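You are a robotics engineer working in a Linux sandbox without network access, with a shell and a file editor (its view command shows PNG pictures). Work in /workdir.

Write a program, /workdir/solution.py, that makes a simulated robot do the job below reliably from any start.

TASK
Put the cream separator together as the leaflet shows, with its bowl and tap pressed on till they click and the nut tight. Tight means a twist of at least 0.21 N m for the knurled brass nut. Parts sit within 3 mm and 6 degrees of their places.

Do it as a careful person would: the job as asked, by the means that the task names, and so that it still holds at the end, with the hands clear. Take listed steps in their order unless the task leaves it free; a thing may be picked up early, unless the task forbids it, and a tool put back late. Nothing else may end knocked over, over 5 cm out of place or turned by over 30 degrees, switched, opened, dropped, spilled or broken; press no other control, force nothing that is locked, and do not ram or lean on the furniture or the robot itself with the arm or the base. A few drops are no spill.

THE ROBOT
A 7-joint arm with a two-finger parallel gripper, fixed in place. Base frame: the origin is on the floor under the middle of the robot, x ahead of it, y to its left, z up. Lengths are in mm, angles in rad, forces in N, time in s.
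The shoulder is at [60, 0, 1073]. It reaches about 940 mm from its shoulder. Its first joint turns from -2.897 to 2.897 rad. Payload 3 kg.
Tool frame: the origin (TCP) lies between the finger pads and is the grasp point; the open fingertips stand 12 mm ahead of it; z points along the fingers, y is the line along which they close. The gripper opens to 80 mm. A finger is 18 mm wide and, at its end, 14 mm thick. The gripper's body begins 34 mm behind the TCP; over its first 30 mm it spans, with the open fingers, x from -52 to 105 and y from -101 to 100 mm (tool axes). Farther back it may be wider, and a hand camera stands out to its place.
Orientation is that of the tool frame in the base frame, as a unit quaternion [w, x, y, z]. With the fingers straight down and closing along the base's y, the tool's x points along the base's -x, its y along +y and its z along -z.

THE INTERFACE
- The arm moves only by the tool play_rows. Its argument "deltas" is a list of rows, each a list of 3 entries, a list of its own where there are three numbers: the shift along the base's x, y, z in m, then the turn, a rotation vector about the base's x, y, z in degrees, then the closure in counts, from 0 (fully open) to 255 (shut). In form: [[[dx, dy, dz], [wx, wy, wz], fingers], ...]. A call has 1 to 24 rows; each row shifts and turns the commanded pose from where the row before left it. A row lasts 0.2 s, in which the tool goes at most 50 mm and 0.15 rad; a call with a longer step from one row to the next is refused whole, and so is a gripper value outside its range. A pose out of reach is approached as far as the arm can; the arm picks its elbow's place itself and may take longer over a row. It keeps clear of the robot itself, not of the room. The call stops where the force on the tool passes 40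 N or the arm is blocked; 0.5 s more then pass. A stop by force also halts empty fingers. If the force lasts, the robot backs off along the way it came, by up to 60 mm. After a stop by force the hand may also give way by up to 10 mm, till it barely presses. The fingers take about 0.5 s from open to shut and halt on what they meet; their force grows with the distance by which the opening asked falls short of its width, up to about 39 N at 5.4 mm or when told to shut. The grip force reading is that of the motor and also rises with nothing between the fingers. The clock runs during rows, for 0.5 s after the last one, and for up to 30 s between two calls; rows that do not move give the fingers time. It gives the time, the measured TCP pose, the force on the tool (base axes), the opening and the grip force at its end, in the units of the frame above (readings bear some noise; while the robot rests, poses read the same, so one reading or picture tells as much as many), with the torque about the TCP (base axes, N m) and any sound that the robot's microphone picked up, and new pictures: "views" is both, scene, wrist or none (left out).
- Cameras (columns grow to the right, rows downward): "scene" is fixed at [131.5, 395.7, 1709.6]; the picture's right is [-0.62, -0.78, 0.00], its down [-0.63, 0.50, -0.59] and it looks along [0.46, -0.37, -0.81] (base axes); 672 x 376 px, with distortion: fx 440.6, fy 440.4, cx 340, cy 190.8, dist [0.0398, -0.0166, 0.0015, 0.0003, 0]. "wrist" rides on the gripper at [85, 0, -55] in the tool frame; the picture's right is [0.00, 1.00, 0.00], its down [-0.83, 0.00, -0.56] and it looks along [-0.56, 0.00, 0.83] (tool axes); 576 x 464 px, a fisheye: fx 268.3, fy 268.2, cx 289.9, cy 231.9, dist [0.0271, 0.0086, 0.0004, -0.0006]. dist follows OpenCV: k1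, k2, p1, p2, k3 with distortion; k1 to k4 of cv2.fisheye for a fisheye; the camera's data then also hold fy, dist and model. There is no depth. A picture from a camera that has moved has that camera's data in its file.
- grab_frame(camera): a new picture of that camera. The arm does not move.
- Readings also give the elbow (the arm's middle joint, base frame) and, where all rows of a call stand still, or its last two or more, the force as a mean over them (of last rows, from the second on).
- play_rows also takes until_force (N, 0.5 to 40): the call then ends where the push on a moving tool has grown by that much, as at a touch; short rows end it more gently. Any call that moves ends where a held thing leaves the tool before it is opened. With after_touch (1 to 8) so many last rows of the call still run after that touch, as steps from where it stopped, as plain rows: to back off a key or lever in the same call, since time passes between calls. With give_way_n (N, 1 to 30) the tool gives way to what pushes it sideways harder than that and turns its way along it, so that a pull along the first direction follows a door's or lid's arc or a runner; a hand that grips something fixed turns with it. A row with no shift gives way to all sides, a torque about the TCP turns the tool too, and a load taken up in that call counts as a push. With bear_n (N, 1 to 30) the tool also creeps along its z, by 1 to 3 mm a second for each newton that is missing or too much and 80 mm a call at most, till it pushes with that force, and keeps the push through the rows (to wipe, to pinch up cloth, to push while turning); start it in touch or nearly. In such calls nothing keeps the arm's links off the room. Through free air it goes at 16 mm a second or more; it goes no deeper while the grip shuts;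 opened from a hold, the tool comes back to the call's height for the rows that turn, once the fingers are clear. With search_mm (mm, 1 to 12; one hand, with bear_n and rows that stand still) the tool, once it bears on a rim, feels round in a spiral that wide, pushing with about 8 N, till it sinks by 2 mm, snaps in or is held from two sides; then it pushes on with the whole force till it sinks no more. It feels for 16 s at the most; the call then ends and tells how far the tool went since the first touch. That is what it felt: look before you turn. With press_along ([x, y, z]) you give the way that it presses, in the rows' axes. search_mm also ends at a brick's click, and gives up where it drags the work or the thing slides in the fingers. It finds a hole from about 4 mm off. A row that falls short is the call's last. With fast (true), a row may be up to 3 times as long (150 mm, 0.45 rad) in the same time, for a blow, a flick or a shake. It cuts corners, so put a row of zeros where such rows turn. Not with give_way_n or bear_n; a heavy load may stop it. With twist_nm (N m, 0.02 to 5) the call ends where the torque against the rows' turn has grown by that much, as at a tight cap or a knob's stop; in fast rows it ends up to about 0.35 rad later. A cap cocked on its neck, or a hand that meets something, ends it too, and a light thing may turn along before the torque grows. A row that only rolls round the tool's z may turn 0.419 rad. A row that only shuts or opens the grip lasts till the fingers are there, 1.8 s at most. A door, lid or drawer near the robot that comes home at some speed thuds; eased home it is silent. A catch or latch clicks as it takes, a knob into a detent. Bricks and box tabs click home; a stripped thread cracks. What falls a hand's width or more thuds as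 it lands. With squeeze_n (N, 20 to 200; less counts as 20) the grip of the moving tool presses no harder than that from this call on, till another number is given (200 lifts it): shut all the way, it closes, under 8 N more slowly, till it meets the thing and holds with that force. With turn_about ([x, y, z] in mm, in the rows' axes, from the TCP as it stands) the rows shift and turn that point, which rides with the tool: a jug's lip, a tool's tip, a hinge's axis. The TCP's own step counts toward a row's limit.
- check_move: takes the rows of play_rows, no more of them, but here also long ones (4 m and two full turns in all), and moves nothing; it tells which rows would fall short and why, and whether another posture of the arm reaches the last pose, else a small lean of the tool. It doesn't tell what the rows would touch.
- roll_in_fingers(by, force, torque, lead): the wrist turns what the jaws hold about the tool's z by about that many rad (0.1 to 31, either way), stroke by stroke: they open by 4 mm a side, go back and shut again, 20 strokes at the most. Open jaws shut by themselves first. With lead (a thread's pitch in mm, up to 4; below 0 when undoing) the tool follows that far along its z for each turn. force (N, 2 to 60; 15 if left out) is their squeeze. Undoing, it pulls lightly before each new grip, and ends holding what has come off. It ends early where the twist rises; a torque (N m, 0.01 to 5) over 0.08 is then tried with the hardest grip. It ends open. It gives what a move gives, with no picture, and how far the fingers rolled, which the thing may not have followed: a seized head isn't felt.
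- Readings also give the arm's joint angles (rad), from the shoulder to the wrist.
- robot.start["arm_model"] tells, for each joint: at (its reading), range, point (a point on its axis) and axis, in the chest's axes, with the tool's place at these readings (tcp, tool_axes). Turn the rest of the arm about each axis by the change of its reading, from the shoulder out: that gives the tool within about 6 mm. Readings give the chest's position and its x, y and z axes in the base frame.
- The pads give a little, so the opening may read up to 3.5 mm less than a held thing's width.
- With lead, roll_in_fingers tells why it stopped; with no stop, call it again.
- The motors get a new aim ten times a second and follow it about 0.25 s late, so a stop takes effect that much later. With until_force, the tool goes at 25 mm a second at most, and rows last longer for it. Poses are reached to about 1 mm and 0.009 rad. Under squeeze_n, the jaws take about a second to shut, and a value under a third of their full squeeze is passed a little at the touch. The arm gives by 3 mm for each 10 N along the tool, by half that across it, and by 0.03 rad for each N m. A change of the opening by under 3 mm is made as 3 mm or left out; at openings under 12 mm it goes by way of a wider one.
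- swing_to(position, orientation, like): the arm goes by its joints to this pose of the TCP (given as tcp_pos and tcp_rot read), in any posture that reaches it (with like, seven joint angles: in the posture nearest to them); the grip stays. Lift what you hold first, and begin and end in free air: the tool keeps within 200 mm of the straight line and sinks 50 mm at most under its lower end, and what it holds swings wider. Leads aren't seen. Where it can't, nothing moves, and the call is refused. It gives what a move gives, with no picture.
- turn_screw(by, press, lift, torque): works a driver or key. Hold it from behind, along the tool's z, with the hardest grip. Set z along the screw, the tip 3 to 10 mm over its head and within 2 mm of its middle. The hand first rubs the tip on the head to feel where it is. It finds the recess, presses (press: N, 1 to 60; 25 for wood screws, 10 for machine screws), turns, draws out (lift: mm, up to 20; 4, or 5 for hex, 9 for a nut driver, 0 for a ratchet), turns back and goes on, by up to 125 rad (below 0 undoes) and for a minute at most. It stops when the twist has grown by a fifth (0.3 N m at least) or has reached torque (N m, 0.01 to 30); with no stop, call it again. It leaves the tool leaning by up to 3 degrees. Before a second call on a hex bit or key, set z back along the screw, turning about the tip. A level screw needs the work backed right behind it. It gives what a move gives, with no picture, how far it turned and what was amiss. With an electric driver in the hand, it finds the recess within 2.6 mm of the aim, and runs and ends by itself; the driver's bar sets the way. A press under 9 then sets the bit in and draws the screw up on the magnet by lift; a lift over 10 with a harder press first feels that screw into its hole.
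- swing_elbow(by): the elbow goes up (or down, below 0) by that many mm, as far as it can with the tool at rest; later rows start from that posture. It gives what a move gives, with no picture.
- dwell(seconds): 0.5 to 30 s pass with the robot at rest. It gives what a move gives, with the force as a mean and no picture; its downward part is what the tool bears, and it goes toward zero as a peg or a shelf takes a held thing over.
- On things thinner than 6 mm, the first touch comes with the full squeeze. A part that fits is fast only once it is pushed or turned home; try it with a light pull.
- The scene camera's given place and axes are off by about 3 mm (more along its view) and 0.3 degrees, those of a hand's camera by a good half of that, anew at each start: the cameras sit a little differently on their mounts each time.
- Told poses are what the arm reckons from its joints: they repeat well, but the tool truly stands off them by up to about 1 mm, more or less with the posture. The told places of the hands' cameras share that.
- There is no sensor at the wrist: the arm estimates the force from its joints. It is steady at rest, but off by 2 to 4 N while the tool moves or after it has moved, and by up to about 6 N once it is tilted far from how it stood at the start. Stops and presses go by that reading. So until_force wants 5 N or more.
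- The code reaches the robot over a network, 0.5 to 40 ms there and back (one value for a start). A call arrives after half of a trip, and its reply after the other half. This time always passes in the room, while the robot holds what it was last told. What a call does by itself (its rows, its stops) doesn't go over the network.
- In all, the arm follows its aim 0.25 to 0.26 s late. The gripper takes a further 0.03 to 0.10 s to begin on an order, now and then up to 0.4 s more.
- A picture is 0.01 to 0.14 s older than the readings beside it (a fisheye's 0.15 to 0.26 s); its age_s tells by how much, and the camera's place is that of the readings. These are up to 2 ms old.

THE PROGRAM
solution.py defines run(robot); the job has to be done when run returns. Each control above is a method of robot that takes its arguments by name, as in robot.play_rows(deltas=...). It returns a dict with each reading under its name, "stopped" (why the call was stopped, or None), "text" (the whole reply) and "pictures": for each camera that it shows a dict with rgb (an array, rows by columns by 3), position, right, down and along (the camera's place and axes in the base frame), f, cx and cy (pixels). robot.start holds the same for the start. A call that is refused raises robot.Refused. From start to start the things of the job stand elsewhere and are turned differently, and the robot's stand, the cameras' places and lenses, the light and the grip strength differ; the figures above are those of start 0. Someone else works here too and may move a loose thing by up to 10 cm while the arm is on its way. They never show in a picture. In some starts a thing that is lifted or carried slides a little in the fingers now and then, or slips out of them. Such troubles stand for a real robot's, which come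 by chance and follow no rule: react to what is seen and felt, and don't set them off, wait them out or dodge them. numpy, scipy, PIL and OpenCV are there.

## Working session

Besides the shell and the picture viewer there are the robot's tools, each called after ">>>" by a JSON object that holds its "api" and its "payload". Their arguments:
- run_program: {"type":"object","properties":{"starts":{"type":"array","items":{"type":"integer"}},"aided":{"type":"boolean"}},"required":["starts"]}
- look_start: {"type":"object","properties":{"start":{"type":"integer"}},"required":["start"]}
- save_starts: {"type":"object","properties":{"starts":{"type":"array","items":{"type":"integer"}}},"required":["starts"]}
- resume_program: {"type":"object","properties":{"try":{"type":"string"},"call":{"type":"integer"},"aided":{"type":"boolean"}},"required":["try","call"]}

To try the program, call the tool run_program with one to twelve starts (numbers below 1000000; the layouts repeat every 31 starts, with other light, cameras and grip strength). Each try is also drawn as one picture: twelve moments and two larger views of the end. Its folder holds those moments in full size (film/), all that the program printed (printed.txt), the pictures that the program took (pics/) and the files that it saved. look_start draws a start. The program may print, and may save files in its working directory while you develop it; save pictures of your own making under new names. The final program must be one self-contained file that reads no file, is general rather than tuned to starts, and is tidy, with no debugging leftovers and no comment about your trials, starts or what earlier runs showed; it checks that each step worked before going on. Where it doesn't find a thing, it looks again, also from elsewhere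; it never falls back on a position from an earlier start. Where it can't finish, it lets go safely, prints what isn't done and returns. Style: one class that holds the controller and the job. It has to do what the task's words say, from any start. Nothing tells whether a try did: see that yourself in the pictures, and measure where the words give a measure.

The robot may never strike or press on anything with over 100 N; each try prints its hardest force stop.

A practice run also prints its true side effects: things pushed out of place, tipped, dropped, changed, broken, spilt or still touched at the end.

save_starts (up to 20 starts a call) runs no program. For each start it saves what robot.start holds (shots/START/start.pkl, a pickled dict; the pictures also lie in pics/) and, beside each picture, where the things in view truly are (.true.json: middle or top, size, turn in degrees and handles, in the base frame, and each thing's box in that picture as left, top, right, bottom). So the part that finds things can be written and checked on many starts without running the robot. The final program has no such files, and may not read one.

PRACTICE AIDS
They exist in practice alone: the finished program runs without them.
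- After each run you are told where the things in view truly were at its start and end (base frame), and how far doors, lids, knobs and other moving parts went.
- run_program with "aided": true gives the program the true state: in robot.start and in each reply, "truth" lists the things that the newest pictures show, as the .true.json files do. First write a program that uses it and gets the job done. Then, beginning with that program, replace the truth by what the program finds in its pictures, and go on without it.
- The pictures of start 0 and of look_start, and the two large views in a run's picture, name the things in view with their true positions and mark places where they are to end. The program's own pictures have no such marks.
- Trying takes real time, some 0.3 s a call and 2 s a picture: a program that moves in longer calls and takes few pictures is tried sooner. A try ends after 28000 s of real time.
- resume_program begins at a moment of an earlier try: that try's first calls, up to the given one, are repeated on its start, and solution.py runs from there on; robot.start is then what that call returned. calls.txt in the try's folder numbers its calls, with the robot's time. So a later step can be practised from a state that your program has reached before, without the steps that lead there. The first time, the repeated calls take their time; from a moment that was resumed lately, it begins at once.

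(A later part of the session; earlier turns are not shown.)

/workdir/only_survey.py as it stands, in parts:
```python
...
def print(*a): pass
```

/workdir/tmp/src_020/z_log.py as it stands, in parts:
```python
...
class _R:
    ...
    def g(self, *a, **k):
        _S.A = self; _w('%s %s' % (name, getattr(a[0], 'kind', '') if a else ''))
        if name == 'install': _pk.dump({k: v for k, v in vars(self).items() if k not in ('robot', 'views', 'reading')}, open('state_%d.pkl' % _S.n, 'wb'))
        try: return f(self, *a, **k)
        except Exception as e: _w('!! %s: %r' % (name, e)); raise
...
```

View /workdir/runs/021_start27/film.png

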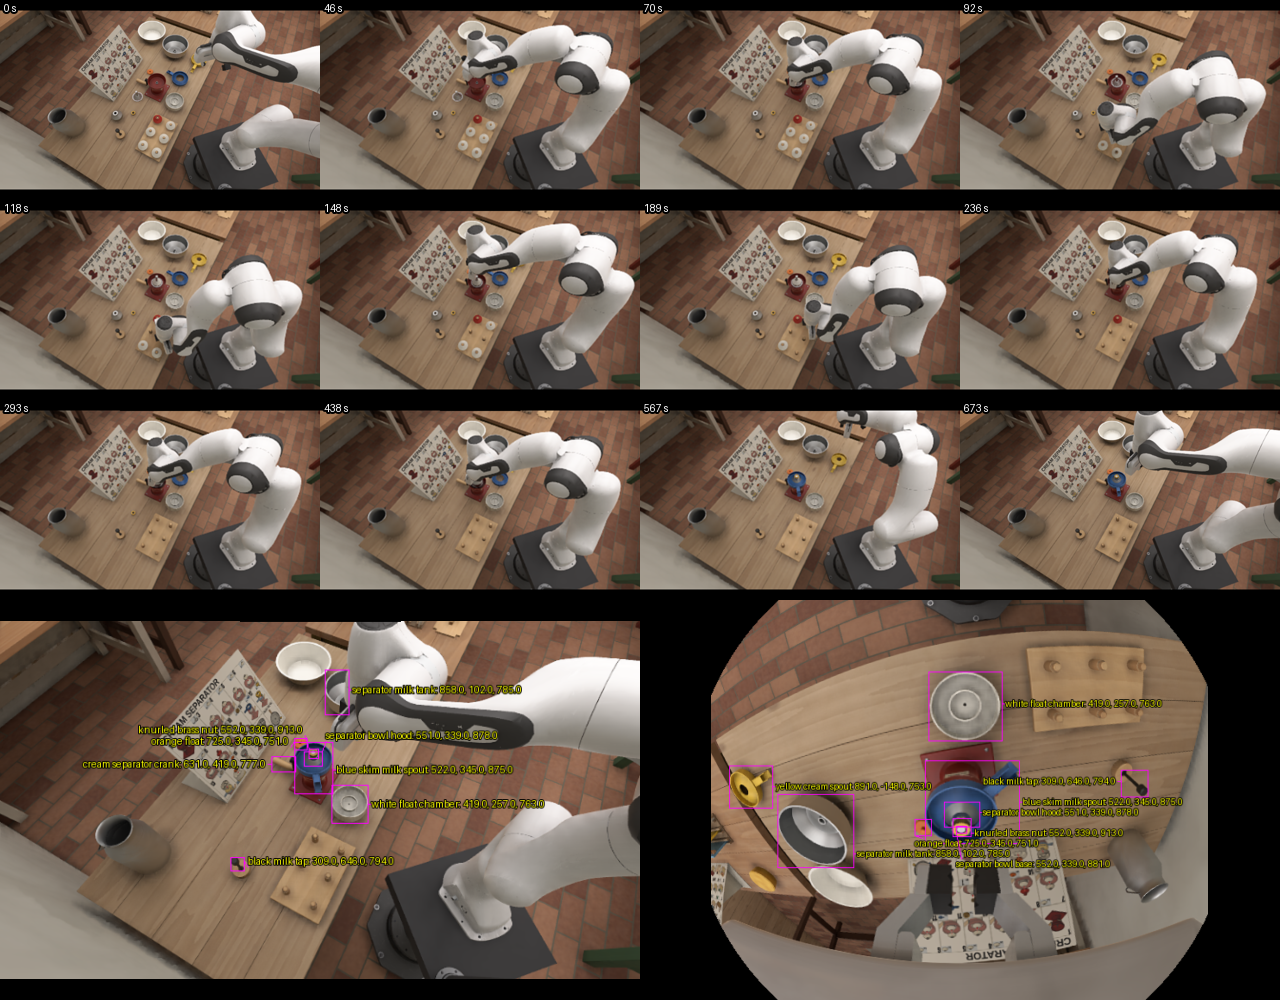

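```bash
cd /workdir && sed -n '/^install nut/,$p' runs/021_start30/log.txt | cut -c1-330 | grep -v "^ fit.*held" | head -110
```

```text
install nut
 grasp nut cost 0 tilt 0 q [1.22, 0.94, 0.0, 1.47, 0.0, 0.73, -0.35]
pick nut
   177 275.0 play_1 [550.3, 338.8, 954.8] F[-1.1, 2.8, -0.6] Tz-0.11 w42.4 g0 q[0.58, 0.28, 0.03, 2.02, 0.0, 0.85, -0.36] 
 grasp nut cost 0 tilt 0 q [1.22, 0.94, 0.0, 1.47, 0.0, 0.73, -0.35]
   178 276.5 play_1 [549.4, 338.8, 984.0] F[-0.5, 1.8, -2.6] Tz0.12 w42.4 g0 q[0.57, 0.23, 0.03, 2.0, 0.0, 0.91, -0.35] 
   179 278.4 swing [302.2, 667.5, 984.5] F[0.1, 2.7, -2.3] Tz0.09 w42.4 g0 q[1.24, 0.58, -0.02, 1.47, 0.01, 1.09, -0.35] 
   180 280.1 play_5 [302.7, 666.7, 799.1] F[-0.3, 2.7, -3.0] Tz-0.02 w42.4 g0 q[1.22, 0.85, 0.0, 1.51, -0.01, 0.78, -0.35] 
   181 280.8 play_1 [302.7, 666.7, 799.0] F[-0.4, 2.7, -2.5] Tz-0.01 w42.4 g0 q[1.22, 0.85, 0.0, 1.51, -0.01, 0.78, -0.35] 
 fit ['nut']  n181 0.84 at [302.8 666.3 740. ] d [ 0.1 -0.6  0. ] rot [0. 0. 0.] tilt 0.0
take nut
   182 283.5 play_10 [302.7, 666.4, 754.3] F[-1.3, 1.7, -0.8] Tz0.19 w42.4 g0 q[1.23, 0.94, -0.01, 1.47, 0.02, 0.73, -0.36] 
   183 284.4 play_1 [302.6, 666.3, 754.1] F[-0.8, 2.0, -1.1] Tz0.20 w26.5 g34 q[1.23, 0.94, -0.01, 1.47, 0.02, 0.73, -0.36] 
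   184 285.8 play_3 [302.4, 665.7, 799.4] F[0.5, 2.8, -2.3] Tz-0.02 w26.5 g34 q[1.23, 0.85, -0.01, 1.51, 0.01, 0.78, -0.36] 
   185 286.5 play_1 [302.4, 665.9, 799.5] F[0.4, 2.8, -2.0] Tz-0.02 w26.5 g34 q[1.23, 0.85, -0.01, 1.51, 0.01, 0.78, -0.36] 
seat nut
   186 288.1 play_5 [302.6, 665.9, 931.4] F[-2.0, 2.7, 0.9] Tz-0.09 w0.0 g26 q[1.22, 0.63, 0.01, 1.51, -0.0, 0.99, -0.35] heard: thud; stopped in row 4: the held thing left the tool; the commanded pose is now the measured one
!! seat: LookupError('the arm was stopped on its way')
   187 288.9 play_1 [302.3, 665.8, 960.6] F[0.0, 1.4, -2.5] Tz0.00 w0.0 g26 q[1.21, 0.6, 0.01, 1.49, -0.01, 1.05, -0.35] 
   188 289.6 play_1 [302.5, 666.0, 961.1] F[-0.1, 2.2, -1.8] Tz-0.02 w0.0 g27 q[1.21, 0.6, 0.01, 1.49, -0.01, 1.05, -0.35] 
   189 290.5 play_1 [301.9, 665.9, 991.0] F[0.8, 2.7, 0.4] Tz-0.04 w0.0 g26 q[1.21, 0.57, 0.02, 1.46, -0.01, 1.11, -0.35] 
   190 291.4 play_1 [302.3, 666.4, 991.7] F[-0.2, 1.6, 1.3] Tz-0.01 w41.6 g0 q[1.21, 0.57, 0.02, 1.46, -0.01, 1.11, -0.35] 
mend nut
find_parts 
   191 293.6 swing [249.0, 437.4, 1080.2] F[0.8, 0.9, 1.9] Tz0.15 w41.6 g0 q[1.16, -0.22, 0.0, 2.29, -0.0, 1.06, 0.01] 
   192 294.3 play_1 [249.1, 437.4, 1080.2] F[1.2, 0.9, 1.1] Tz0.13 w41.6 g0 q[1.16, -0.22, 0.0, 2.29, -0.0, 1.07, 0.0] 
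   193 297.0 swing [555.0, 39.5, 1079.7] F[-2.8, 3.1, -0.9] Tz0.05 w41.6 g0 q[0.11, -0.16, -0.03, 2.23, -0.01, 1.07, 0.01] 
   194 297.7 play_1 [554.8, 39.5, 1079.8] F[-1.7, 3.0, -0.8] Tz0.04 w41.6 g0 q[0.11, -0.16, -0.03, 2.23, -0.01, 1.07, 0.01] 
   195 299.6 swing [427.2, 253.8, 1080.1] F[-0.2, 2.3, -0.3] Tz0.00 w41.6 g0 q[0.6, -0.31, 0.0, 2.39, 0.0, 1.06, 0.0] 
   196 300.3 play_1 [427.5, 253.5, 1080.2] F[-0.1, 2.2, -0.3] Tz0.00 w41.6 g0 q[0.6, -0.31, 0.0, 2.39, 0.0, 1.07, 0.0] 
 grasp nut cost 0 tilt 0 q [1.17, 0.95, 0.0, 1.45, 0.0, 0.74, 0.12]
pick nut
   197 303.1 play_1 [427.5, 253.5, 1080.2] F[-0.1, 2.2, -0.2] Tz0.00 w41.6 g0 q[0.6, -0.31, 0.0, 2.39, 0.0, 1.07, 0.0] 
 grasp nut cost 0 tilt 0 q [1.17, 0.95, 0.0, 1.45, 0.0, 0.74, 0.12]
   198 306.4 swing [337.1, 656.7, 1079.1] F[0.8, -0.1, -0.6] Tz-0.17 w41.6 g0 q[1.18, 0.54, -0.01, 1.28, 0.0, 1.32, 0.12] 
   199 308.5 play_7 [337.5, 656.4, 798.8] F[0.5, 3.5, -2.0] Tz-0.08 w41.6 g0 q[1.18, 0.86, -0.0, 1.49, 0.01, 0.8, 0.12] 
   200 309.2 play_1 [337.6, 656.4, 799.2] F[0.4, 3.5, -1.7] Tz-0.07 w41.6 g0 q[1.18, 0.86, -0.0, 1.49, 0.01, 0.8, 0.12] 
 fit ['nut']  n200 0.69 at [337.5 657.  740. ] d [-0.2  0.6  0. ] rot [0. 0. 0.] tilt 0.0
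take nut
   201 311.9 play_10 [337.6, 657.7, 753.9] F[0.5, 1.1, -0.7] Tz-0.03 w41.6 g0 q[1.17, 0.96, -0.0, 1.44, 0.0, 0.74, 0.12] 
   202 312.8 play_1 [337.5, 657.7, 753.7] F[0.6, 1.3, -0.8] Tz-0.02 w26.8 g34 q[1.17, 0.96, -0.0, 1.44, 0.0, 0.74, 0.12] 
   203 314.2 play_3 [337.5, 657.3, 799.0] F[-0.2, 1.9, -2.3] Tz0.04 w26.8 g34 q[1.17, 0.86, 0.0, 1.48, 0.0, 0.8, 0.12] 
   204 314.9 play_1 [337.5, 657.7, 799.8] F[-0.2, 1.8, -1.5] Tz0.03 w26.8 g34 q[1.17, 0.86, 0.0, 1.48, 0.0, 0.8, 0.12] 
seat nut
   205 317.1 play_5 [338.1, 657.3, 982.9] F[0.9, 3.2, -0.6] Tz-0.06 w26.8 g34 q[1.15, 0.6, 0.02, 1.44, -0.01, 1.11, 0.13] 
   206 320.6 swing [551.3, 338.9, 982.7] F[-0.6, 1.3, -1.9] Tz0.07 w26.8 g34 q[0.56, 0.24, 0.04, 1.99, -0.01, 0.91, -2.01] 
   207 321.4 play_1 [551.9, 339.3, 952.4] F[1.0, 2.4, -1.5] Tz0.01 w26.8 g34 q[0.56, 0.28, 0.04, 2.02, -0.01, 0.84, -2.0] 
lower nut
   208 322.4 play_2 [550.7, 338.8, 939.6] F[-0.4, 2.7, -2.3] Tz0.06 w26.8 g34 q[0.61, 0.3, -0.01, 2.03, 0.01, 0.81, -2.02] 
   209 323.1 play_1 [550.7, 338.8, 939.8] F[-0.4, 2.9, -2.2] Tz0.06 w26.8 g34 q[0.61, 0.3, -0.01, 2.03, 0.01, 0.81, -2.02] 
   210 324.0 play_1 [551.8, 339.1, 941.1] F[0.8, 3.0, -1.8] Tz0.09 w26.8 g34 q[0.61, 0.3, -0.0, 2.02, 0.01, 0.83, -2.03] 
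   211 325.8 play_4 [552.0, 339.3, 930.5] F[-1.1, 2.5, -0.6] Tz0.17 w26.8 g34 q[0.6, 0.32, -0.0, 2.02, 0.01, 0.81, -2.03] stopped in row 4: touch
tighten 
   212 356.4 roll_ [552.1, 338.8, 929.0] F[-0.6, 2.9, 0.7] Tz0.16 w42.1 g0 q[0.94, 0.34, -0.35, 2.03, 0.18, 0.8, 1.58] fingers rolled: 10.001; strokes: 4
   213 357.1 play_1 [552.1, 338.8, 929.0] F[-0.6, 2.9, 0.7] Tz0.16 w42.1 g0 q[0.94, 0.34, -0.35, 2.03, 0.18, 0.8, 1.58] 
   214 357.8 play_1 [552.2, 338.8, 922.1] F[-1.4, 0.9, -0.9] Tz0.10 w42.1 g0 q[0.93, 0.35, -0.35, 2.03, 0.18, 0.78, 1.57] 
   215 404.5 roll_ [551.6, 338.2, 922.4] F[1.0, 0.9, -1.6] Tz0.11 w39.5 g0 q[0.35, 0.34, 0.25, 2.03, -0.09, 0.78, -0.8] fingers rolled: 10.001; strokes: 5
   216 405.3 play_1 [551.6, 338.2, 922.4] F[0.9, 0.9, -1.7] Tz0.12 w42.4 g0 q[0.35, 0.34, 0.25, 2.03, -0.09, 0.78, -0.8] 
   217 406.0 play_1 [551.2, 339.4, 922.5] F[0.1, 0.0, -1.8] Tz0.10 w42.4 g0 q[0.36, 0.34, 0.25, 2.03, -0.09, 0.78, -0.8] 
   218 445.5 roll_ [551.3, 337.8, 924.1] F[3.0, 0.4, -1.1] Tz0.06 w39.5 g0 q[0.36, 0.34, 0.24, 2.03, -0.08, 0.78, -0.23] fingers rolled: 10.001; strokes: 5
   219 446.7 play_1 [551.3, 337.8, 924.1] F[3.0, 0.4, -1.1] Tz0.07 w42.4 g0 q[0.36, 0.34, 0.24, 2.03, -0.08, 0.78, -0.23] 
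   220 447.4 play_1 [552.2, 340.0, 921.5] F[1.0, 1.4, -1.5] Tz-0.03 w42.4 g0 q[0.37, 0.35, 0.24, 2.03, -0.08, 0.78, -0.22] 
   221 486.1 roll_ [551.4, 338.2, 923.4] F[-0.3, 2.6, -1.4] Tz0.08 w40.6 g0 q[0.42, 0.34, 0.19, 2.03, -0.06, 0.78, 0.35] fingers rolled: 10.001; strokes: 5
   222 486.8 play_1 [551.4, 338.2, 923.4] F[-0.4, 2.7, -1.3] Tz0.07 w40.6 g0 q[0.42, 0.34, 0.19, 2.03, -0.06, 0.78, 0.35] 
   223 487.5 play_1 [551.3, 339.3, 922.3] F[1.3, 2.3, -1.7] Tz0.03 w40.6 g0 q[0.42, 0.34, 0.19, 2.03, -0.06, 0.78, 0.35] 
   224 526.6 roll_ [550.9, 338.7, 924.0] F[0.6, 2.1, -1.8] Tz0.20 w40.3 g0 q[0.48, 0.33, 0.12, 2.04, -0.02, 0.78, 0.9] fingers rolled: 10.001; strokes: 5
   225 527.4 play_1 [550.9, 338.8, 924.0] F[0.7, 2.1, -1.8] Tz0.20 w40.3 g0 q[0.48, 0.33, 0.12, 2.04, -0.02, 0.78, 0.9] 
   226 528.1 play_1 [551.8, 338.7, 922.9] F[0.6, 2.0, -1.1] Tz0.14 w40.3 g0 q[0.48, 0.33, 0.12, 2.03, -0.02, 0.78, 0.9] 
   227 537.0 roll_ [550.6, 338.8, 928.2] F[0.2, 2.5, -2.6] Tz0.06 w25.5 g19 q[0.05, 0.38, 0.58, 2.02, -0.25, 0.82, -1.95] fingers rolled: -3.002; strokes: 2; stopped: it has come off its thread and is still held
   228 538.0 play_1 [550.6, 338.8, 928.2] F[0.3, 2.5, -2.3] Tz0.05 w41.6 g0 q[0.05, 0.38, 0.58, 2.02, -0.25, 0.82, -1.95] 
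   229 538.7 play_1 [552.1, 338.8, 922.2] F[0.5, 1.7, -2.0] Tz0.09 w41.6 g0 q[0.05, 0.39, 0.57, 2.02, -0.26, 0.81, -1.95] 
   230 568.9 roll_ [551.7, 338.1, 924.1] F[2.0, 2.7, -1.6] Tz0.11 w40.6 g0 q[0.57, 0.33, 0.03, 2.03, 0.01, 0.78, 1.59] fingers rolled: 10.001; strokes: 4
   231 569.6 play_1 [551.7, 338.2, 924.1] F[2.0, 2.7, -1.5] Tz0.12 w40.6 g0 q[0.57, 0.33, 0.03, 2.03, 0.01, 0.78, 1.59] 
   232 570.4 play_1 [551.5, 339.4, 923.0] F[2.3, 1.3, -1.7] Tz0.09 w40.6 g0 q[0.57, 0.33, 0.03, 2.03, 0.01, 0.78, 1.59] 
release nut
   233 571.1 play_1 [551.6, 339.3, 923.1] F[2.3, 1.2, -1.7] Tz0.08 w40.6 g0 q[0.57, 0.33, 0.03, 2.03, 0.01, 0.78, 1.59] 
   234 572.2 play_3 [552.1, 339.4, 968.1] F[0.3, 1.0, -0.1] Tz0.01 w40.6 g0 q[0.57, 0.26, 0.03, 2.0, 0.01, 0.88, 1.59] 
   235 572.9 play_1 [552.2, 339.5, 968.2] F[0.3, 1.1, -0.1] Tz0.02 w40.6 g0 q[0.57, 0.26, 0.03, 2.0, 0.01, 0.88, 1.59] 
 fit ['nut']  n235 0.84 at [551.5 338.6 906.2] d [ 0.6 -0.1 -0.2] rot [-0.   0.1  0. ] tilt 0.1
!! seat: LookupError("the nut doesn't sit as it should")
   236 573.7 play_1 [552.2, 339.5, 997.9] F[0.8, 2.7, -2.1] Tz0.12 w40.6 g0 q[0.57, 0.22, 0.03, 1.97, 0.01, 0.95, 1.59] 
   237 574.5 play_1 [552.3, 339.6, 998.4] F[1.2, 3.5, -2.2] Tz0.13 w40.6 g0 q[0.57, 0.22, 0.03, 1.97, 0.01, 0.95, 1.59] 
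mend nut
   238 575.4 play_2 [550.1, 338.9, 976.2] F[1.2, 1.8, 0.0] Tz0.03 w40.6 g0 q[0.58, 0.25, 0.03, 2.0, -0.02, 0.9, 1.62] 
   239 576.1 play_1 [550.1, 338.9, 976.1] F[1.2, 1.9, -0.1] Tz0.02 w40.6 g0 q[0.58, 0.25, 0.03, 2.0, -0.02, 0.9, 1.62] 
 fit ['nut']  n239 0.81 at [551.5 338.7 906. ] d [ 0.6 -0.1 -4.8] rot [-0.1  0.   0. ] tilt 0.1
take nut
   240 578.9 play_11 [550.5, 338.4, 920.9] F[-1.5, 2.9, -2.2] Tz0.21 w40.6 g0 q[0.58, 0.33, 0.03, 2.04, -0.03, 0.78, 1.62] 
   241 579.9 play_1 [550.7, 338.5, 920.9] F[0.2, 3.1, -2.0] Tz0.19 w25.5 g34 q[0.58, 0.33, 0.03, 2.04, -0.03, 0.78, 1.62] 
tighten 
   242 626.0 roll_ [550.9, 339.1, 921.9] F[0.7, 2.8, -1.2] Tz0.12 w40.6 g0 q[0.23, 0.36, 0.39, 2.02, -0.2, 0.81, -0.82] fingers rolled: 10.001; strokes: 5
   243 626.7 play_1 [550.9, 339.1, 921.9] F[0.6, 2.8, -1.3] Tz0.12 w40.6 g0 q[0.23, 0.36, 0.39, 2.02, -0.2, 0.81, -0.82] 
   244 627.4 play_1 [550.9, 339.1, 921.9] F[0.6, 2.8, -1.2] Tz0.12 w40.6 g0 q[0.23, 0.36, 0.39, 2.02, -0.2, 0.81, -0.82] 
   245 666.4 roll_ [549.8, 338.5, 923.8] F[-1.2, 3.8, -0.4] Tz-0.01 w40.3 g0 q[0.31, 0.34, 0.3, 2.03, -0.15, 0.8, -0.26] fingers rolled: 10.001; strokes: 5
   246 667.2 play_1 [549.8, 338.5, 923.8] F[-1.2, 3.7, -0.3] Tz-0.01 w40.3 g0 q[0.31, 0.34, 0.3, 2.03, -0.15, 0.8, -0.26] 
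   247 667.9 play_1 [551.0, 338.7, 922.9] F[-0.8, 3.8, -0.7] Tz0.04 w40.3 g0 q[0.31, 0.35, 0.3, 2.02, -0.15, 0.8, -0.26] 
   248 707.1 roll_ [550.7, 338.7, 924.0] F[1.0, 2.8, -3.7] Tz0.08 w39.5 g0 q[0.4, 0.34, 0.22, 2.02, -0.12, 0.81, 0.3] fingers rolled: 10.001; strokes: 5
   249 708.3 play_1 [550.7, 338.7, 924.0] F[1.1, 2.8, -3.7] Tz0.07 w42.4 g0 q[0.4, 0.34, 0.22, 2.02, -0.12, 0.81, 0.3] 
   250 709.1 play_1 [550.7, 338.8, 921.6] F[0.5, 3.6, -1.5] Tz0.05 w42.4 g0 q[0.4, 0.34, 0.22, 2.02, -0.12, 0.81, 0.3] 
   251 747.4 roll_ [551.6, 339.1, 922.0] F[0.2, 3.3, -2.2] Tz0.15 w39.5 g0 q[0.47, 0.34, 0.14, 2.01, -0.07, 0.81, 0.84] fingers rolled: 10.001; strokes: 5
   252 748.6 play_1 [551.7, 339.1, 922.1] F[0.3, 3.2, -2.2] Tz0.14 w42.4 g0 q[0.47, 0.34, 0.14, 2.01, -0.07, 0.81, 0.84] 
   253 749.3 play_1 [550.9, 338.1, 923.2] F[0.1, 3.2, 0.1] Tz0.14 w42.4 g0 q[0.47, 0.34, 0.14, 2.02, -0.07, 0.81, 0.84] 
   254 787.2 roll_ [549.3, 339.1, 925.6] F[-1.7, 3.3, -1.9] Tz0.07 w40.3 g0 q[0.55, 0.33, 0.06, 2.02, -0.03, 0.81, 1.38] fingers rolled: 10.001; strokes: 4
   255 787.9 play_1 [549.3, 339.1, 925.6] F[-1.7, 3.3, -1.8] Tz0.07 w40.3 g0 q[0.55, 0.33, 0.06, 2.02, -0.03, 0.81, 1.38] 
   256 788.6 play_1 [551.1, 338.2, 921.8] F[-1.3, 1.1, -2.3] Tz0.12 w40.3 g0 q[0.55, 0.34, 0.06, 2.02, -0.03, 0.8, 1.38] 
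   257 797.5 roll_ [550.8, 339.3, 927.6] F[1.6, 2.8, 1.0] Tz0.02 w25.5 g20 q[0.13, 0.38, 0.5, 2.0, -0.24, 0.84, -1.47] fingers rolled: -3.002; strokes: 2; stopped: it has come off its thread and is still held
   258 798.5 play_1 [550.8, 339.3, 927.6] F[1.6, 2.8, 1.4] Tz0.01 w41.6 g0 q[0.13, 0.38, 0.5, 2.0, -0.24, 0.84, -1.47] 
   259 799.2 play_1 [550.9, 338.1, 922.6] F[-1.0, 3.9, -1.1] Tz0.11 w41.6 g0 q[0.13, 0.38, 0.5, 2.01, -0.24, 0.83, -1.47] 
   260 838.8 roll_ [550.9, 338.9, 924.9] F[0.3, 3.0, -2.3] Tz-0.02 w40.3 g0 q[0.22, 0.37, 0.41, 2.0, -0.19, 0.84, -0.93] fingers rolled: 10.001; strokes: 5
   261 839.5 play_1 [550.9, 338.9, 924.9] F[0.3, 3.0, -2.3] Tz-0.02 w40.3 g0 q[0.22, 0.37, 0.41, 2.0, -0.19, 0.84, -0.93] 
```

```bash
cd /workdir && for r in 021_start27 021_start26 021_start29 021_start28; do echo $r; sed -n '/^tighten/,/^release/p' runs/$r/log.txt | grep roll_ | cut -c1-300; done; grep -h roll_ runs/021_start30/log.txt | sed -n '14,45p' | cut -c1-200 | awk '{print $1,$2,$6,$10,$11,$12,$20,$21,$22,$23,$24,$25,$26}'
```

```text
021_start27
   209 346.6 roll_ [551.5, 339.5, 928.0] F[1.1, -0.2, -0.1] Tz-0.15 w39.4 g0 q[0.85, 0.33, -0.26, 2.03, 0.12, 0.79, 1.71] fingers rolled: 10.001; strokes: 4
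   212 396.4 roll_ [551.6, 339.7, 919.1] F[-0.1, -0.9, 0.1] Tz-0.13 w40.5 g0 q[0.69, 0.34, -0.09, 2.03, 0.06, 0.78, -0.82] fingers rolled: 10.001; strokes: 5
   215 438.0 roll_ [550.9, 339.0, 919.4] F[1.4, -0.3, 0.0] Tz-0.06 w40.5 g0 q[0.79, 0.35, -0.2, 2.03, 0.11, 0.79, -0.26] fingers rolled: 10.001; strokes: 5
   218 483.7 roll_ [551.1, 339.3, 921.3] F[1.0, 0.1, 0.3] Tz-0.14 w40.2 g0 q[0.7, 0.34, -0.1, 2.03, 0.08, 0.79, 0.63] fingers rolled: 8.011; strokes: 6; stopped: the twist at the wrist rose to the torque asked for
021_start26
   196 337.9 roll_ [579.5, 100.0, 927.9] F[0.7, -0.6, 1.2] Tz-0.11 w39.6 g0 q[0.32, 0.15, -0.13, 2.29, 0.03, 0.7, 1.61] fingers rolled: 10.001; strokes: 4
   199 388.1 roll_ [579.8, 100.7, 920.4] F[-1.5, -1.1, 0.9] Tz-0.02 w40.6 g0 q[0.04, 0.16, 0.15, 2.3, -0.03, 0.67, -0.91] fingers rolled: 10.001; strokes: 5
   202 429.8 roll_ [579.5, 100.3, 920.5] F[-0.8, -1.3, 1.2] Tz-0.14 w40.6 g0 q[0.08, 0.16, 0.12, 2.3, -0.02, 0.66, -0.34] fingers rolled: 10.001; strokes: 5
   205 469.2 roll_ [579.4, 100.8, 921.1] F[0.3, -0.3, 1.0] Tz-0.19 w39.8 g0 q[0.15, 0.16, 0.04, 2.31, -0.01, 0.65, 0.59] fingers rolled: 7.784; strokes: 5; stopped: the twist at the wrist rose to the torque asked for
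021_start29
   237 425.7 roll_ [410.4, 480.5, 928.0] F[-0.6, 0.1, -0.7] Tz-0.10 w39.5 g0 q[1.21, 0.33, -0.28, 2.04, 0.14, 0.79, 1.59] fingers rolled: 10.001; strokes: 4
   240 475.1 roll_ [410.6, 480.0, 920.1] F[0.7, 1.1, -0.3] Tz-0.11 w39.5 g0 q[0.57, 0.35, 0.38, 2.04, -0.15, 0.78, -0.77] fingers rolled: 10.001; strokes: 5
   243 516.2 roll_ [410.5, 480.4, 919.5] F[-0.4, 0.8, -0.9] Tz0.05 w39.8 g0 q[0.56, 0.36, 0.39, 2.03, -0.14, 0.79, -0.2] fingers rolled: 10.001; strokes: 5
   246 558.3 roll_ [410.3, 480.1, 920.9] F[0.2, 0.9, 0.9] Tz0.03 w40.2 g0 q[0.61, 0.35, 0.34, 2.04, -0.1, 0.78, 0.35] fingers rolled: 10.001; strokes: 5
   249 606.3 roll_ [410.0, 480.0, 921.6] F[1.8, 0.6, 0.6] Tz-0.13 w42.2 g0 q[0.67, 0.34, 0.27, 2.04, -0.06, 0.79, 0.9] fingers rolled: 10.001; strokes: 5
   252 629.9 roll_ [411.0, 479.3, 922.6] F[-0.4, 1.3, -0.1] Tz-0.08 w42.8 g0 q[0.38, 0.38, 0.57, 2.04, -0.22, 0.79, -0.93] fingers rolled: -3.002; strokes: 3
   255 682.0 roll_ [410.2, 480.5, 922.3] F[1.2, 1.5, -0.5] Tz-0.09 w40.2 g0 q[0.64, 0.34, 0.31, 2.03, -0.1, 0.79, 0.65] fingers rolled: 7.924; strokes: 6; stopped: the twist at the wrist rose to the torque asked for
021_start28
   230 412.4 roll_ [630.0, 149.6, 927.3] F[1.2, 0.9, 0.3] Tz-0.03 w42.4 g0 q[0.59, 0.32, -0.35, 2.06, 0.16, 0.78, 1.7] fingers rolled: 10.001; strokes: 4
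   233 461.4 roll_ [629.9, 149.4, 920.0] F[0.6, 1.3, -0.2] Tz-0.06 w42.5 g0 q[0.42, 0.32, -0.17, 2.06, 0.07, 0.78, -0.79] fingers rolled: 10.001; strokes: 5
   236 503.0 roll_ [630.1, 150.0, 919.8] F[0.4, -0.5, 0.5] Tz-0.13 w42.5 g0 q[0.55, 0.34, -0.3, 2.05, 0.14, 0.78, -0.25] fingers rolled: 10.001; strokes: 5
   239 552.4 roll_ [629.6, 149.2, 921.4] F[0.8, 1.2, -0.1] Tz-0.11 w42.4 g0 q[0.36, 0.32, -0.11, 2.06, 0.04, 0.78, -0.55] fingers rolled: 9.407; strokes: 6; stopped: the twist at the wrist rose to the torque asked for
260 838.8 924.9] Tz-0.02 w40.3 g0 fingers rolled: 10.001; strokes: 5  
272 887.3 921.6] Tz0.05 w39.5 g0 fingers rolled: 10.001; strokes: 5  
275 928.6 922.3] Tz0.08 w39.5 g0 fingers rolled: 10.001; strokes: 5  
278 968.7 926.1] Tz0.00 w40.3 g0 fingers rolled: 10.001; strokes: 5  
281 1007.4 925.3] Tz0.13 w40.3 g0 fingers rolled: 10.001; strokes: 4  
284 1055.2 925.0] Tz0.08 w40.3 g0 fingers rolled: 10.001; strokes: 5  
287 1065.3 927.7] Tz0.10 w25.5 g19 fingers rolled: -2.618; strokes: 2; stopped: it
290 1097.4 924.2] Tz0.01 w40.3 g0 fingers rolled: 10.001; strokes: 4  
302 1146.3 921.5] Tz0.04 w39.5 g0 fingers rolled: 10.001; strokes: 5  
305 1186.0 925.2] Tz0.12 w40.3 g0 fingers rolled: 10.001; strokes: 4  
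308 1225.8 924.7] Tz0.08 w40.3 g0 fingers rolled: 10.001; strokes: 4  
311 1273.5 924.2] Tz0.11 w40.3 g0 fingers rolled: 10.001; strokes: 5  
314 1313.2 923.8] Tz0.26 w40.3 g0 fingers rolled: 10.001; strokes: 5  
317 1323.5 928.1] Tz0.08 w25.5 g20 fingers rolled: -3.002; strokes: 2; stopped: it
320 1354.9 922.7] Tz0.18 w39.5 g0 fingers rolled: 10.001; strokes: 4  
332 1404.3 923.7] Tz-0.01 w39.5 g0 fingers rolled: 10.001; strokes: 4  
335 1445.1 925.2] Tz0.09 w40.3 g0 fingers rolled: 10.001; strokes: 4  
338 1493.1 924.6] Tz0.14 w40.3 g0 fingers rolled: 10.001; strokes: 5  
341 1533.2 925.7] Tz0.18 w40.3 g0 fingers rolled: 10.001; strokes: 5  
344 1573.5 923.6] Tz0.18 w40.3 g0 fingers rolled: 10.001; strokes: 5  
347 1583.9 927.1] Tz0.09 w25.5 g20 fingers rolled: -3.002; strokes: 2; stopped: it
350 1615.8 925.1] Tz0.23 w40.3 g0 fingers rolled: 10.001; strokes: 4  
362 1663.8 924.1] Tz0.15 w39.5 g0 fingers rolled: 10.001; strokes: 4  
365 1711.9 924.3] Tz0.19 w40.3 g0 fingers rolled: 10.001; strokes: 5  
368 1752.5 925.9] Tz0.23 w40.3 g0 fingers rolled: 10.001; strokes: 5  
371 1792.3 924.0] Tz0.11 w40.3 g0 fingers rolled: 10.001; strokes: 5  
374 1832.2 924.9] Tz0.15 w40.3 g0 fingers rolled: 10.001; strokes: 5  
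377 1842.5 927.2] Tz0.00 w25.5 g21 fingers rolled: -3.002; strokes: 2; stopped: it
380 1874.3 924.7] Tz0.15 w40.3 g0 fingers rolled: 10.001; strokes: 4  
```

```bash
cd /workdir && RAW=1 Z=2.5 python3 vf.py 021_start30:181,200,204,209,235 021_start27:$(grep "fit \['nut'\]  n" runs/021_start27/log.txt | tail -1 | sed 's/.* n\([0-9]*\) .*/\1/'); grep -h "left the tool" runs/0[12]*/log.txt | cut -c1-60 | wc -l
```

```text
22
```

View /workdir/tmp/a.png

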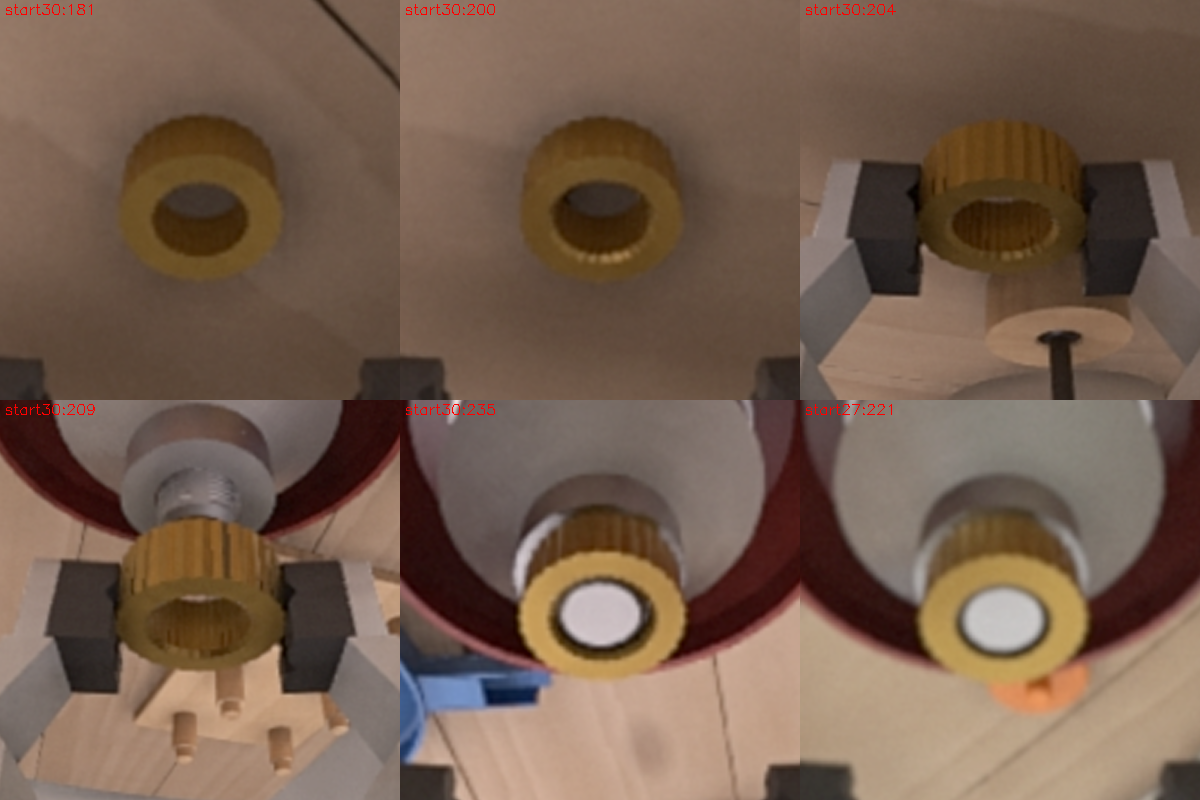

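```bash
cd /workdir && cat > t_sl.py <<'EOF'
import glob,re
for f in sorted(glob.glob('runs/0*/log.txt')):
    L=open(f).read().split('\n');kind=None;z0=None;t0=None;ph=''
    for i,l in enumerate(L):
        if l.startswith(('take ','pick ')): kind=l[5:]
        if re.match(r'^[a-z]',l): ph=l.split()[0]
        m=re.match(r'   (\d+) ([\d.]+) (\S+) \[(.*?)\] F.* w([\d.]+) g(\d+)',l)
        if not m: continue
        z=float(m[4].split(',')[2]);g=int(m[6])
        if g>10 and z0 is None: z0,t0=z,float(m[2])
        if g<5: z0=None
        if 'left the tool' in l and z0: print(f[5:17],m[1],kind,ph,m[3],'h %.0f t %.1f'%(z-z0,float(m[2])-t0),'thud' if 'thud' in l else '',re.findall(r'row \d+',l))
EOF
python3 t_sl.py; ls runs | wc -l
```

```text
014_start3/l 23 base pick play_1 h 0 t 0.0  ['row 1']
014_start3/l 301 tap pick play_3 h 57 t 1.2  ['row 3']
014_start4/l 238 float pick play_3 h 46 t 1.5  ['row 3']
014_start4/l 239 float pick play_1 h 46 t 2.1  ['row 1']
014_start6/l 187 blue spout pick play_2 h 38 t 1.2  ['row 2']
017_start16/ 304 tap lower play_7 h 0 t 0.0  ['row 1']
017_start8/l 183 nut seat play_5 h 205 t 3.7 thud ['row 5']
019_start17/ 220 nut seat swing h 234 t 6.6 thud []
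019_start17/ 298 yellow spout seat swing h 230 t 5.7 thud []
020_start19/ 331 tap lower play_10 h 0 t 0.0  ['row 1']
020_start23/ 45 base seat play_3 h 178 t 4.0 thud ['row 3']
020_start24/ 162 hood take play_3 h 46 t 1.5  ['row 3']
020_start24/ 179 hood take play_3 h 46 t 1.5  ['row 3']
020_start25/ 38 base take play_4 h 61 t 1.5  ['row 4']
020_start25/ 212 nut seat play_5 h 224 t 4.0 thud ['row 5']
021_start27/ 230 blue spout seat play_5 h 175 t 3.8  ['row 4']
021_start27/ 280 yellow spout seat play_5 h 228 t 4.0  ['row 5']
021_start28/ 22 base take play_4 h 61 t 1.9  ['row 4']
021_start29/ 21 chamber take play_3 h 58 t 1.4  ['row 3']
021_start29/ 41 base seat swing h 184 t 5.3 thud []
021_start30/ 186 nut seat play_5 h 177 t 3.7 thud ['row 4']
83
```

```bash
cd /workdir && python3 - <<'EOF'
import glob,re,collections
W=collections.defaultdict(list)
for f in sorted(glob.glob('runs/0[12]*/log.txt')):
    kind=None
    for l in open(f):
        if l.startswith(('take ','pick ')): kind=l[5:].strip()
        m=re.match(r'   (\d+) ([\d.]+) (\S+) \[(.*?)\] F.* w([\d.]+) g(\d+)',l)
        if m and int(m[6])>10: W[kind].append(float(m[5]))
for k,v in W.items(): print(k,sorted(collections.Counter(round(x*2)/2 for x in v).items()))
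EOF
grep -B3 -A6 "left the tool" runs/020_start19/log.txt | cut -c1-220;  grep -A3 "^   232 " runs/021_start27/log.txt | cut -c1-200
```

```text
base [(0.0, 15), (15.0, 5), (15.5, 747)]
white disc [(54.0, 8), (54.5, 152), (55.0, 299), (55.5, 191), (56.0, 398), (56.5, 432), (57.0, 772)]
red disc [(54.5, 27), (55.0, 30), (55.5, 30), (56.0, 49), (56.5, 86), (57.0, 227), (57.5, 10)]
hood [(0.0, 6), (28.0, 13), (28.5, 100), (29.0, 14), (29.5, 39), (30.0, 84), (30.5, 177)]
nut [(0.0, 16), (25.0, 108), (25.5, 160), (26.0, 58), (26.5, 111), (27.0, 124)]
blue spout [(0.0, 122), (0.5, 40), (1.0, 32), (1.5, 48), (2.0, 153), (2.5, 4)]
yellow spout [(0.0, 28), (0.5, 54), (1.0, 30), (1.5, 58), (2.0, 134), (2.5, 65)]
chamber [(0.0, 4), (54.5, 49), (55.0, 49), (55.5, 39), (56.0, 20), (56.5, 70), (57.0, 94), (57.5, 48)]
float [(0.0, 2), (10.0, 24), (10.5, 287), (11.0, 135)]
tank [(2.5, 10), (3.0, 116), (3.5, 46), (4.0, 19), (4.5, 72), (5.0, 59)]
tap [(0.0, 9), (20.5, 73), (21.0, 372)]
   329 684.0 swing [480.3, 298.9, 1183.9] F[0.6, -2.3, 1.0] Tz-0.31 w20.7 g32 q[0.82, 0.2, -0.01, 1.54, -0.46, 1.96, -0.73] 
   330 684.7 play_1 [479.9, 298.9, 1154.2] F[-1.2, -3.8, 0.1] Tz-0.13 w21.3 g0 q[0.82, 0.2, -0.01, 1.61, -0.45, 1.89, -0.7] 
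lower tap
   331 685.2 play_10 [479.9, 298.9, 1150.6] F[-0.6, -3.0, 1.5] Tz-0.14 w0.0 g26 q[0.82, 0.2, -0.01, 1.62, -0.45, 1.88, -0.69] stopped in row 1: the held thing left the tool; the commanded pose is now the measured one
   332 685.9 play_1 [479.9, 298.9, 1150.6] F[-0.6, -3.0, 1.5] Tz-0.14 w0.0 g25 q[0.82, 0.2, -0.01, 1.62, -0.45, 1.88, -0.69] 
 fit ['tap'] held n332 0.07 at [ 480.   298.8 1049.9] d [0.  0.1 0. ] rot [ 0. -0.  0.] tilt 0.0
 fit ['tap'] held n332 0.36 at [ 479.7  291.2 1046.5] d [-7.5 -0.3 -3.4] rot [-0.1 -0.   0. ] tilt 0.1
!! lower: LookupError('the tap slipped out of the fingers')
!! seat: LookupError('the tap slipped out of the fingers')
   333 686.7 play_1 [479.9, 298.5, 1181.3] F[-3.0, -3.9, -1.0] Tz0.00 w0.0 g25 q[0.82, 0.2, -0.0, 1.55, -0.46, 1.95, -0.72] 
   232 504.2 play_1 [550.3, 112.7, 977.6] F[0.7, -0.6, 0.1] Tz-0.33 w0.0 g27 q[0.23, -0.01, 0.0, 2.34, 0.0, 0.81, 1.02] 
 fit ['blue spout'] held n232 0.31 at [584.8 157.5 938.5] d [-4.2 -1.8 -7.1] rot [-2.6 -1.2  4.3] tilt 3.4
 fit ['blue spout'] held n232 0.32 at [587.  155.9 936.2] d [-1.5 -1.3 -9.4] rot [-2.4 -3.6  4.7] tilt 5.0
 fit ['blue spout'] held n232 0.34 at [589.4 155.5 935.2] d [ 2.   1.4 -1. ] rot [1.4 1.3 2.2] tilt 3.2
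```

```bash
cd /workdir && for r in 014_start3 014_start4 014_start6 017_start16; do grep -B2 -A2 "left the tool" runs/$r/log.txt | cut -c1-175; echo; done; grep -h "Trying" runs/014_start[346]/printed.txt runs/017_start{16,8}/printed.txt; cat t_kin.py | head -70
```

```text
   21 59.3 play_2 [627.0, 416.6, 801.5] F[-0.7, -0.6, -1.2] Tz-0.05 w15.7 g43 q[0.63, 0.83, 0.0, 1.54, -0.0, 0.77, -1.2] 
   22 60.6 play_4 [627.1, 416.0, 862.8] F[-0.8, -1.8, -0.6] Tz-0.13 w16.7 g0 q[0.62, 0.72, 0.01, 1.56, -0.01, 0.86, -1.2] 
   23 61.0 play_1 [627.2, 416.2, 863.1] F[-0.9, -1.4, -0.2] Tz-0.15 w0.0 g34 q[0.62, 0.72, 0.01, 1.56, -0.01, 0.86, -1.2] stopped in row 1: the held thing left the tool; the c
 fit ['base'] held n23 0.09 at [630.1 408.3 801.2] d [-8.4 -0.5 -2.2] rot [0.2 4.2 0. ] tilt 4.1
!! pick: LookupError("the base isn't in the fingers")
--
   299 598.6 play_12 [438.3, 649.3, 837.8] F[0.3, 0.5, -0.8] Tz0.00 w43.9 g0 q[1.05, 0.92, -0.0, 1.26, 0.0, 0.96, -0.52] 
   300 599.6 play_1 [439.0, 649.2, 837.8] F[-0.2, -0.8, 0.1] Tz0.11 w21.1 g43 q[1.04, 0.92, -0.0, 1.26, 0.0, 0.96, -0.53] 
   301 600.8 play_3 [438.8, 649.2, 894.8] F[0.6, -1.6, 0.0] Tz-0.11 w0.0 g32 q[1.04, 0.84, 0.0, 1.26, -0.0, 1.04, -0.52] stopped in row 3: the held thing left the tool; the co
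   302 601.5 play_1 [438.9, 649.3, 894.8] F[0.6, -1.7, -0.2] Tz-0.10 w0.0 g33 q[1.04, 0.84, 0.0, 1.26, -0.0, 1.04, -0.52] 
 fit ['tap'] held n302 0.16 at [435.1 635.3 793.7] d [-14.5   3.8  -3.3] rot [1.2 4.9 0. ] tilt 5.1

   236 512.6 play_10 [763.9, 124.1, 764.7] F[1.1, 1.5, 1.2] Tz0.32 w31.7 g0 q[0.14, 1.01, 0.0, 1.28, 0.2, 0.99, 0.8] 
   237 513.5 play_1 [763.9, 124.1, 764.8] F[1.1, 1.5, 1.2] Tz0.32 w10.4 g38 q[0.14, 1.01, 0.0, 1.28, 0.2, 0.99, 0.8] 
   238 515.0 play_3 [764.1, 124.0, 810.8] F[1.4, 1.1, -0.6] Tz0.07 w0.0 g30 q[0.14, 0.92, 0.0, 1.32, 0.2, 1.04, 0.81] stopped in row 3: the held thing left the tool; the comma
   239 515.6 play_1 [764.1, 124.0, 810.6] F[1.3, 1.1, -0.7] Tz0.09 w0.0 g29 q[0.14, 0.92, 0.0, 1.32, 0.2, 1.04, 0.81] stopped in row 1: the held thing left the tool; the comma
 fit ['float'] held n239 0.00 at [763.5 123.2 785.8] d [-0.1 -0.7  0. ] rot [-0.1  0.  -0. ] tilt 0.1
!! pick: LookupError("the float isn't in the fingers")

   185 449.9 play_8 [477.0, -13.2, 774.9] F[0.8, 1.1, 1.5] Tz0.16 w12.2 g0 q[-0.02, 0.33, -0.01, 2.64, 0.03, 0.18, -1.36] 
   186 450.8 play_1 [477.0, -13.2, 775.0] F[0.8, 1.0, 2.1] Tz0.16 w1.0 g43 q[-0.02, 0.33, -0.01, 2.64, 0.03, 0.18, -1.36] 
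   187 452.0 play_2 [476.9, -13.6, 813.3] F[2.0, -0.4, 1.9] Tz-0.08 w0.0 g33 q[-0.02, 0.2, -0.01, 2.66, 0.02, 0.28, -1.35] stopped in row 2: the held thing left the tool; the 
   188 452.7 play_1 [477.0, -13.5, 813.2] F[1.8, -0.3, 1.9] Tz-0.08 w0.0 g33 q[-0.02, 0.2, -0.01, 2.66, 0.02, 0.28, -1.35] 
 fit ['blue spout'] held n188 0.02 at [416.9  -2.8 776.7] d [-5.5  1.5 -1.5] rot [0.6 4.3 2.4] tilt 4.4

 fit ['tap'] held n302 0.88 at [411.4 479.7 976.2] d [ 0.  -0.2  0.2] rot [-0.1 -0.4  0. ] tilt 0.3
   303 607.5 play_1 [409.9, 480.1, 1076.9] F[-0.3, 0.2, -0.2] Tz-0.13 w9.2 g0 q[0.99, -0.03, -0.06, 2.22, 0.22, 0.55, -0.45] 
   304 607.8 play_7 [410.0, 480.1, 1076.9] F[-0.3, 0.4, -0.3] Tz-0.14 w0.0 g25 q[0.99, -0.03, -0.06, 2.22, 0.22, 0.56, -0.45] stopped in row 1: the held thing left the tool; t
   305 608.5 play_1 [410.1, 480.1, 1076.8] F[0.3, 0.1, -0.1] Tz-0.11 w0.0 g26 q[0.99, -0.03, -0.06, 2.22, 0.22, 0.56, -0.46] 
   306 609.3 play_1 [410.1, 480.1, 1076.8] F[0.2, 0.1, -0.2] Tz-0.11 w0.0 g26 q[0.99, -0.03, -0.06, 2.22, 0.22, 0.56, -0.46] 

Trying again, as the base isn't in the fingers.
Trying again, as the tap isn't in the fingers.
Trying again, as the float isn't in the fingers.
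Trying again, as the float isn't where it was.
Trying again, as the float isn't in the fingers.
Trying again, as the float isn't in the fingers.
Trying again, as the blue spout isn't in the fingers.
Trying again, as the blue spout isn't in the fingers.
Trying again, as the arm was stopped on its way.
Trying again, as the float isn't in the fingers.
Trying again, as the tap slipped out of the fingers.
Trying again, as the tap isn't to be seen.
Trying again, as the tap isn't to be seen.
Trying again, as the tap isn't to be seen.
Trying again, as the tap isn't to be seen.
Trying again, as the tap isn't to be seen.
Trying again, as the tap isn't to be seen.
Trying again, as the arm was stopped on its way.
Trying again, as the nut slipped out of the fingers.
Trying again, as there is no room to take the nut.
Trying again, as there is no room to take the nut.
Trying again, as there is no room to take the nut.
Trying again, as there is no room to take the nut.
Trying again, as there is no room to take the nut.
from t_sv import *
import dev, copy, io, contextlib
G=Assembler.run.__globals__
class Refused(Exception): pass
class Fake:
    Refused=Refused
    def __init__(s,A): s.A=A;s.q=A.joints();s.w=80;s.L=[];s.worst=(99,'');s.room=(9,'');s.tip=(99,'');s.what='';s.travelling=False;s.T=forward(A.arm,s.q[None])[0][0];s.motion=0
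    def reply(s,text='',stopped=None):
        T=forward(s.A.arm,s.q[None])[0][0]
        return {'tcp_pos':T[:3,3].tolist(),'tcp_rot':np.roll(Rotation.from_matrix(T[:3,:3]).as_quat(),1).tolist(),'joint angles':s.q.tolist(),'gripper_width':s.w,'text':text,'stopped':stopped,'contact_force':[0,0,0]}
    def check(s,path):
        A=s.A;narrow=[o for o in A.parts if o.seated and o.form.radius<40 and not s.travelling];bl=A.obstacles(A.held,s.part,*narrow)
        g=clearances(A.arm,path,bl).min();s.worst=min(s.worst,(g,s.what+('/t' if s.travelling else '')));s.room=min(s.room,(room_left(A.arm,path).min(),s.what))
        s.motion+=np.abs(np.diff(path,axis=0)).max(1).sum()
        if s.travelling:
            tips=finger_balls(A.opening)
            if A.held: tips=np.vstack([tips,part_balls(A.held.form,A.hold)])
            s.tip=min(s.tip,(ball_gaps(forward(A.arm,path)[0],tips,A.obstacles(A.held,*([s.last] if s.last else []))).min(),s.what))
    def play_rows(s,deltas,**k):
        path=[s.q]
        for d,w,g in [(np.array(d)/3,np.array(w)/3,g) for d,w,g in deltas for _ in range(3)]:
            T=s.T.copy();T[:3,3]+=1000*np.array(d);T[:3,:3]=Rotation.from_rotvec(w,degrees=True).as_matrix()@T[:3,:3]
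            q=s.q[None]
            for _ in range(4): q,ok=nudged(s.A.arm,q,T[None])
            if not ok[0] or room_left(s.A.arm,q)[0]<-0.001:
                s.L.append('REACH(%s)'%s.what);s.T=forward(s.A.arm,s.q[None])[0][0];return s.reply('out of reach')
            s.q=q[0];s.T=T;path.append(s.q)
        s.w=80*(1-g/255) if g<255 else s.part.width
        s.check(np.array(path));return s.reply()
    def swing_to(s,position,orientation,like):
        T=frame(position);T[:3,:3]=Rotation.from_quat(np.roll(orientation,-1)).as_matrix();q=np.array([like])
        for _ in range(6): q,ok=nudged(s.A.arm,q,T[None])
        if not ok[0] or room_left(s.A.arm,q)[0]<0: s.L.append('REFUSED(%s)'%s.what);raise Refused()
        s.check(np.linspace(s.q,q[0],30));s.q=q[0];s.T=T;return s.reply()
def rig(A):
    A.reading=dict(A.reading);A.reading['joint angles']=best_postures(A.arm,tool_pose((450,0,1080),0)[None],[])[0][0].tolist()
    R=A.robot=Fake(A);A.reading=R.reply();A.aim=A.tool();R.last=None
    A.look=lambda wide=False:None;A.measure_held=lambda:0;A.press_home=A.tighten=lambda:True;A.find_parts=lambda:0
    def sits(p,goal,slack=0): p.pose=goal;R.last=p;return True
    A.sits=sits
    def touch(pose,step=4): A.move(pose,20);return 0
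    A.touch=touch
    tr,cg,pk,sa=A.travel,A.choose_grasp,A.pick,A.set_aside
    def travel(*a):
        R.travelling=True
        try: tr(*a)
        finally: R.travelling=False
    def pick(p,for_good=True):
        R.part=p;R.what='pick '+p.kind;A.grip(p.opening);g,j,c=cg(p,for_good)
        if c>60 or not for_good: R.L.append('%s%s@%s c%.0f t%.0f'%('' if for_good else '*',p.kind,placed(np.linalg.inv(A.stand),p.pose[:3,3])[:2].round().astype(int).tolist(),c,np.degrees(np.arcsin(-g[2,0]))))
        pk(p,for_good);R.what='carry '+p.kind
    def set_aside(p): sa(p);R.last=p;R.L.append('->%s'%placed(np.linalg.inv(A.stand),p.pose[:3,3])[:2].round().astype(int).tolist())
    A.travel=travel;A.pick=pick;A.set_aside=set_aside;return R
def fresh(s):
    A=load(s);f,A.crank=stand_blocks(A.stand);A.fixtures=f+[b for b in A.fixtures if b.half[2]>100]
    new=leaflet_steps()
    for a,b in zip(new,A.parts): a.pose,a.holder=b.pose,b.holder
    A.parts=new;return A
def play(A,name):
    t0=time.time();R=rig(A);G['refit']=lambda v,f,p,play=3:(1,p);out=io.StringIO()
    with contextlib.redirect_stdout(out):
        try:
            for p in A.parts: R.part=p;A.install(p)
        except RuntimeError as e: R.L.append('FAILED %s'%e)
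    print(name,'%.0fs'%(time.time()-t0),'arm %.0f %s | tips %.0f %s | room %.2f %s | motion %.0f |'%(*R.worst,*R.tip,*R.room,R.motion),' '.join(R.L[:14]),out.getvalue().split('\n')[0],flush=True)
if __name__=='__main__':
  for s in map(int,sys.argv[1:]): play(fresh(s),s)
```

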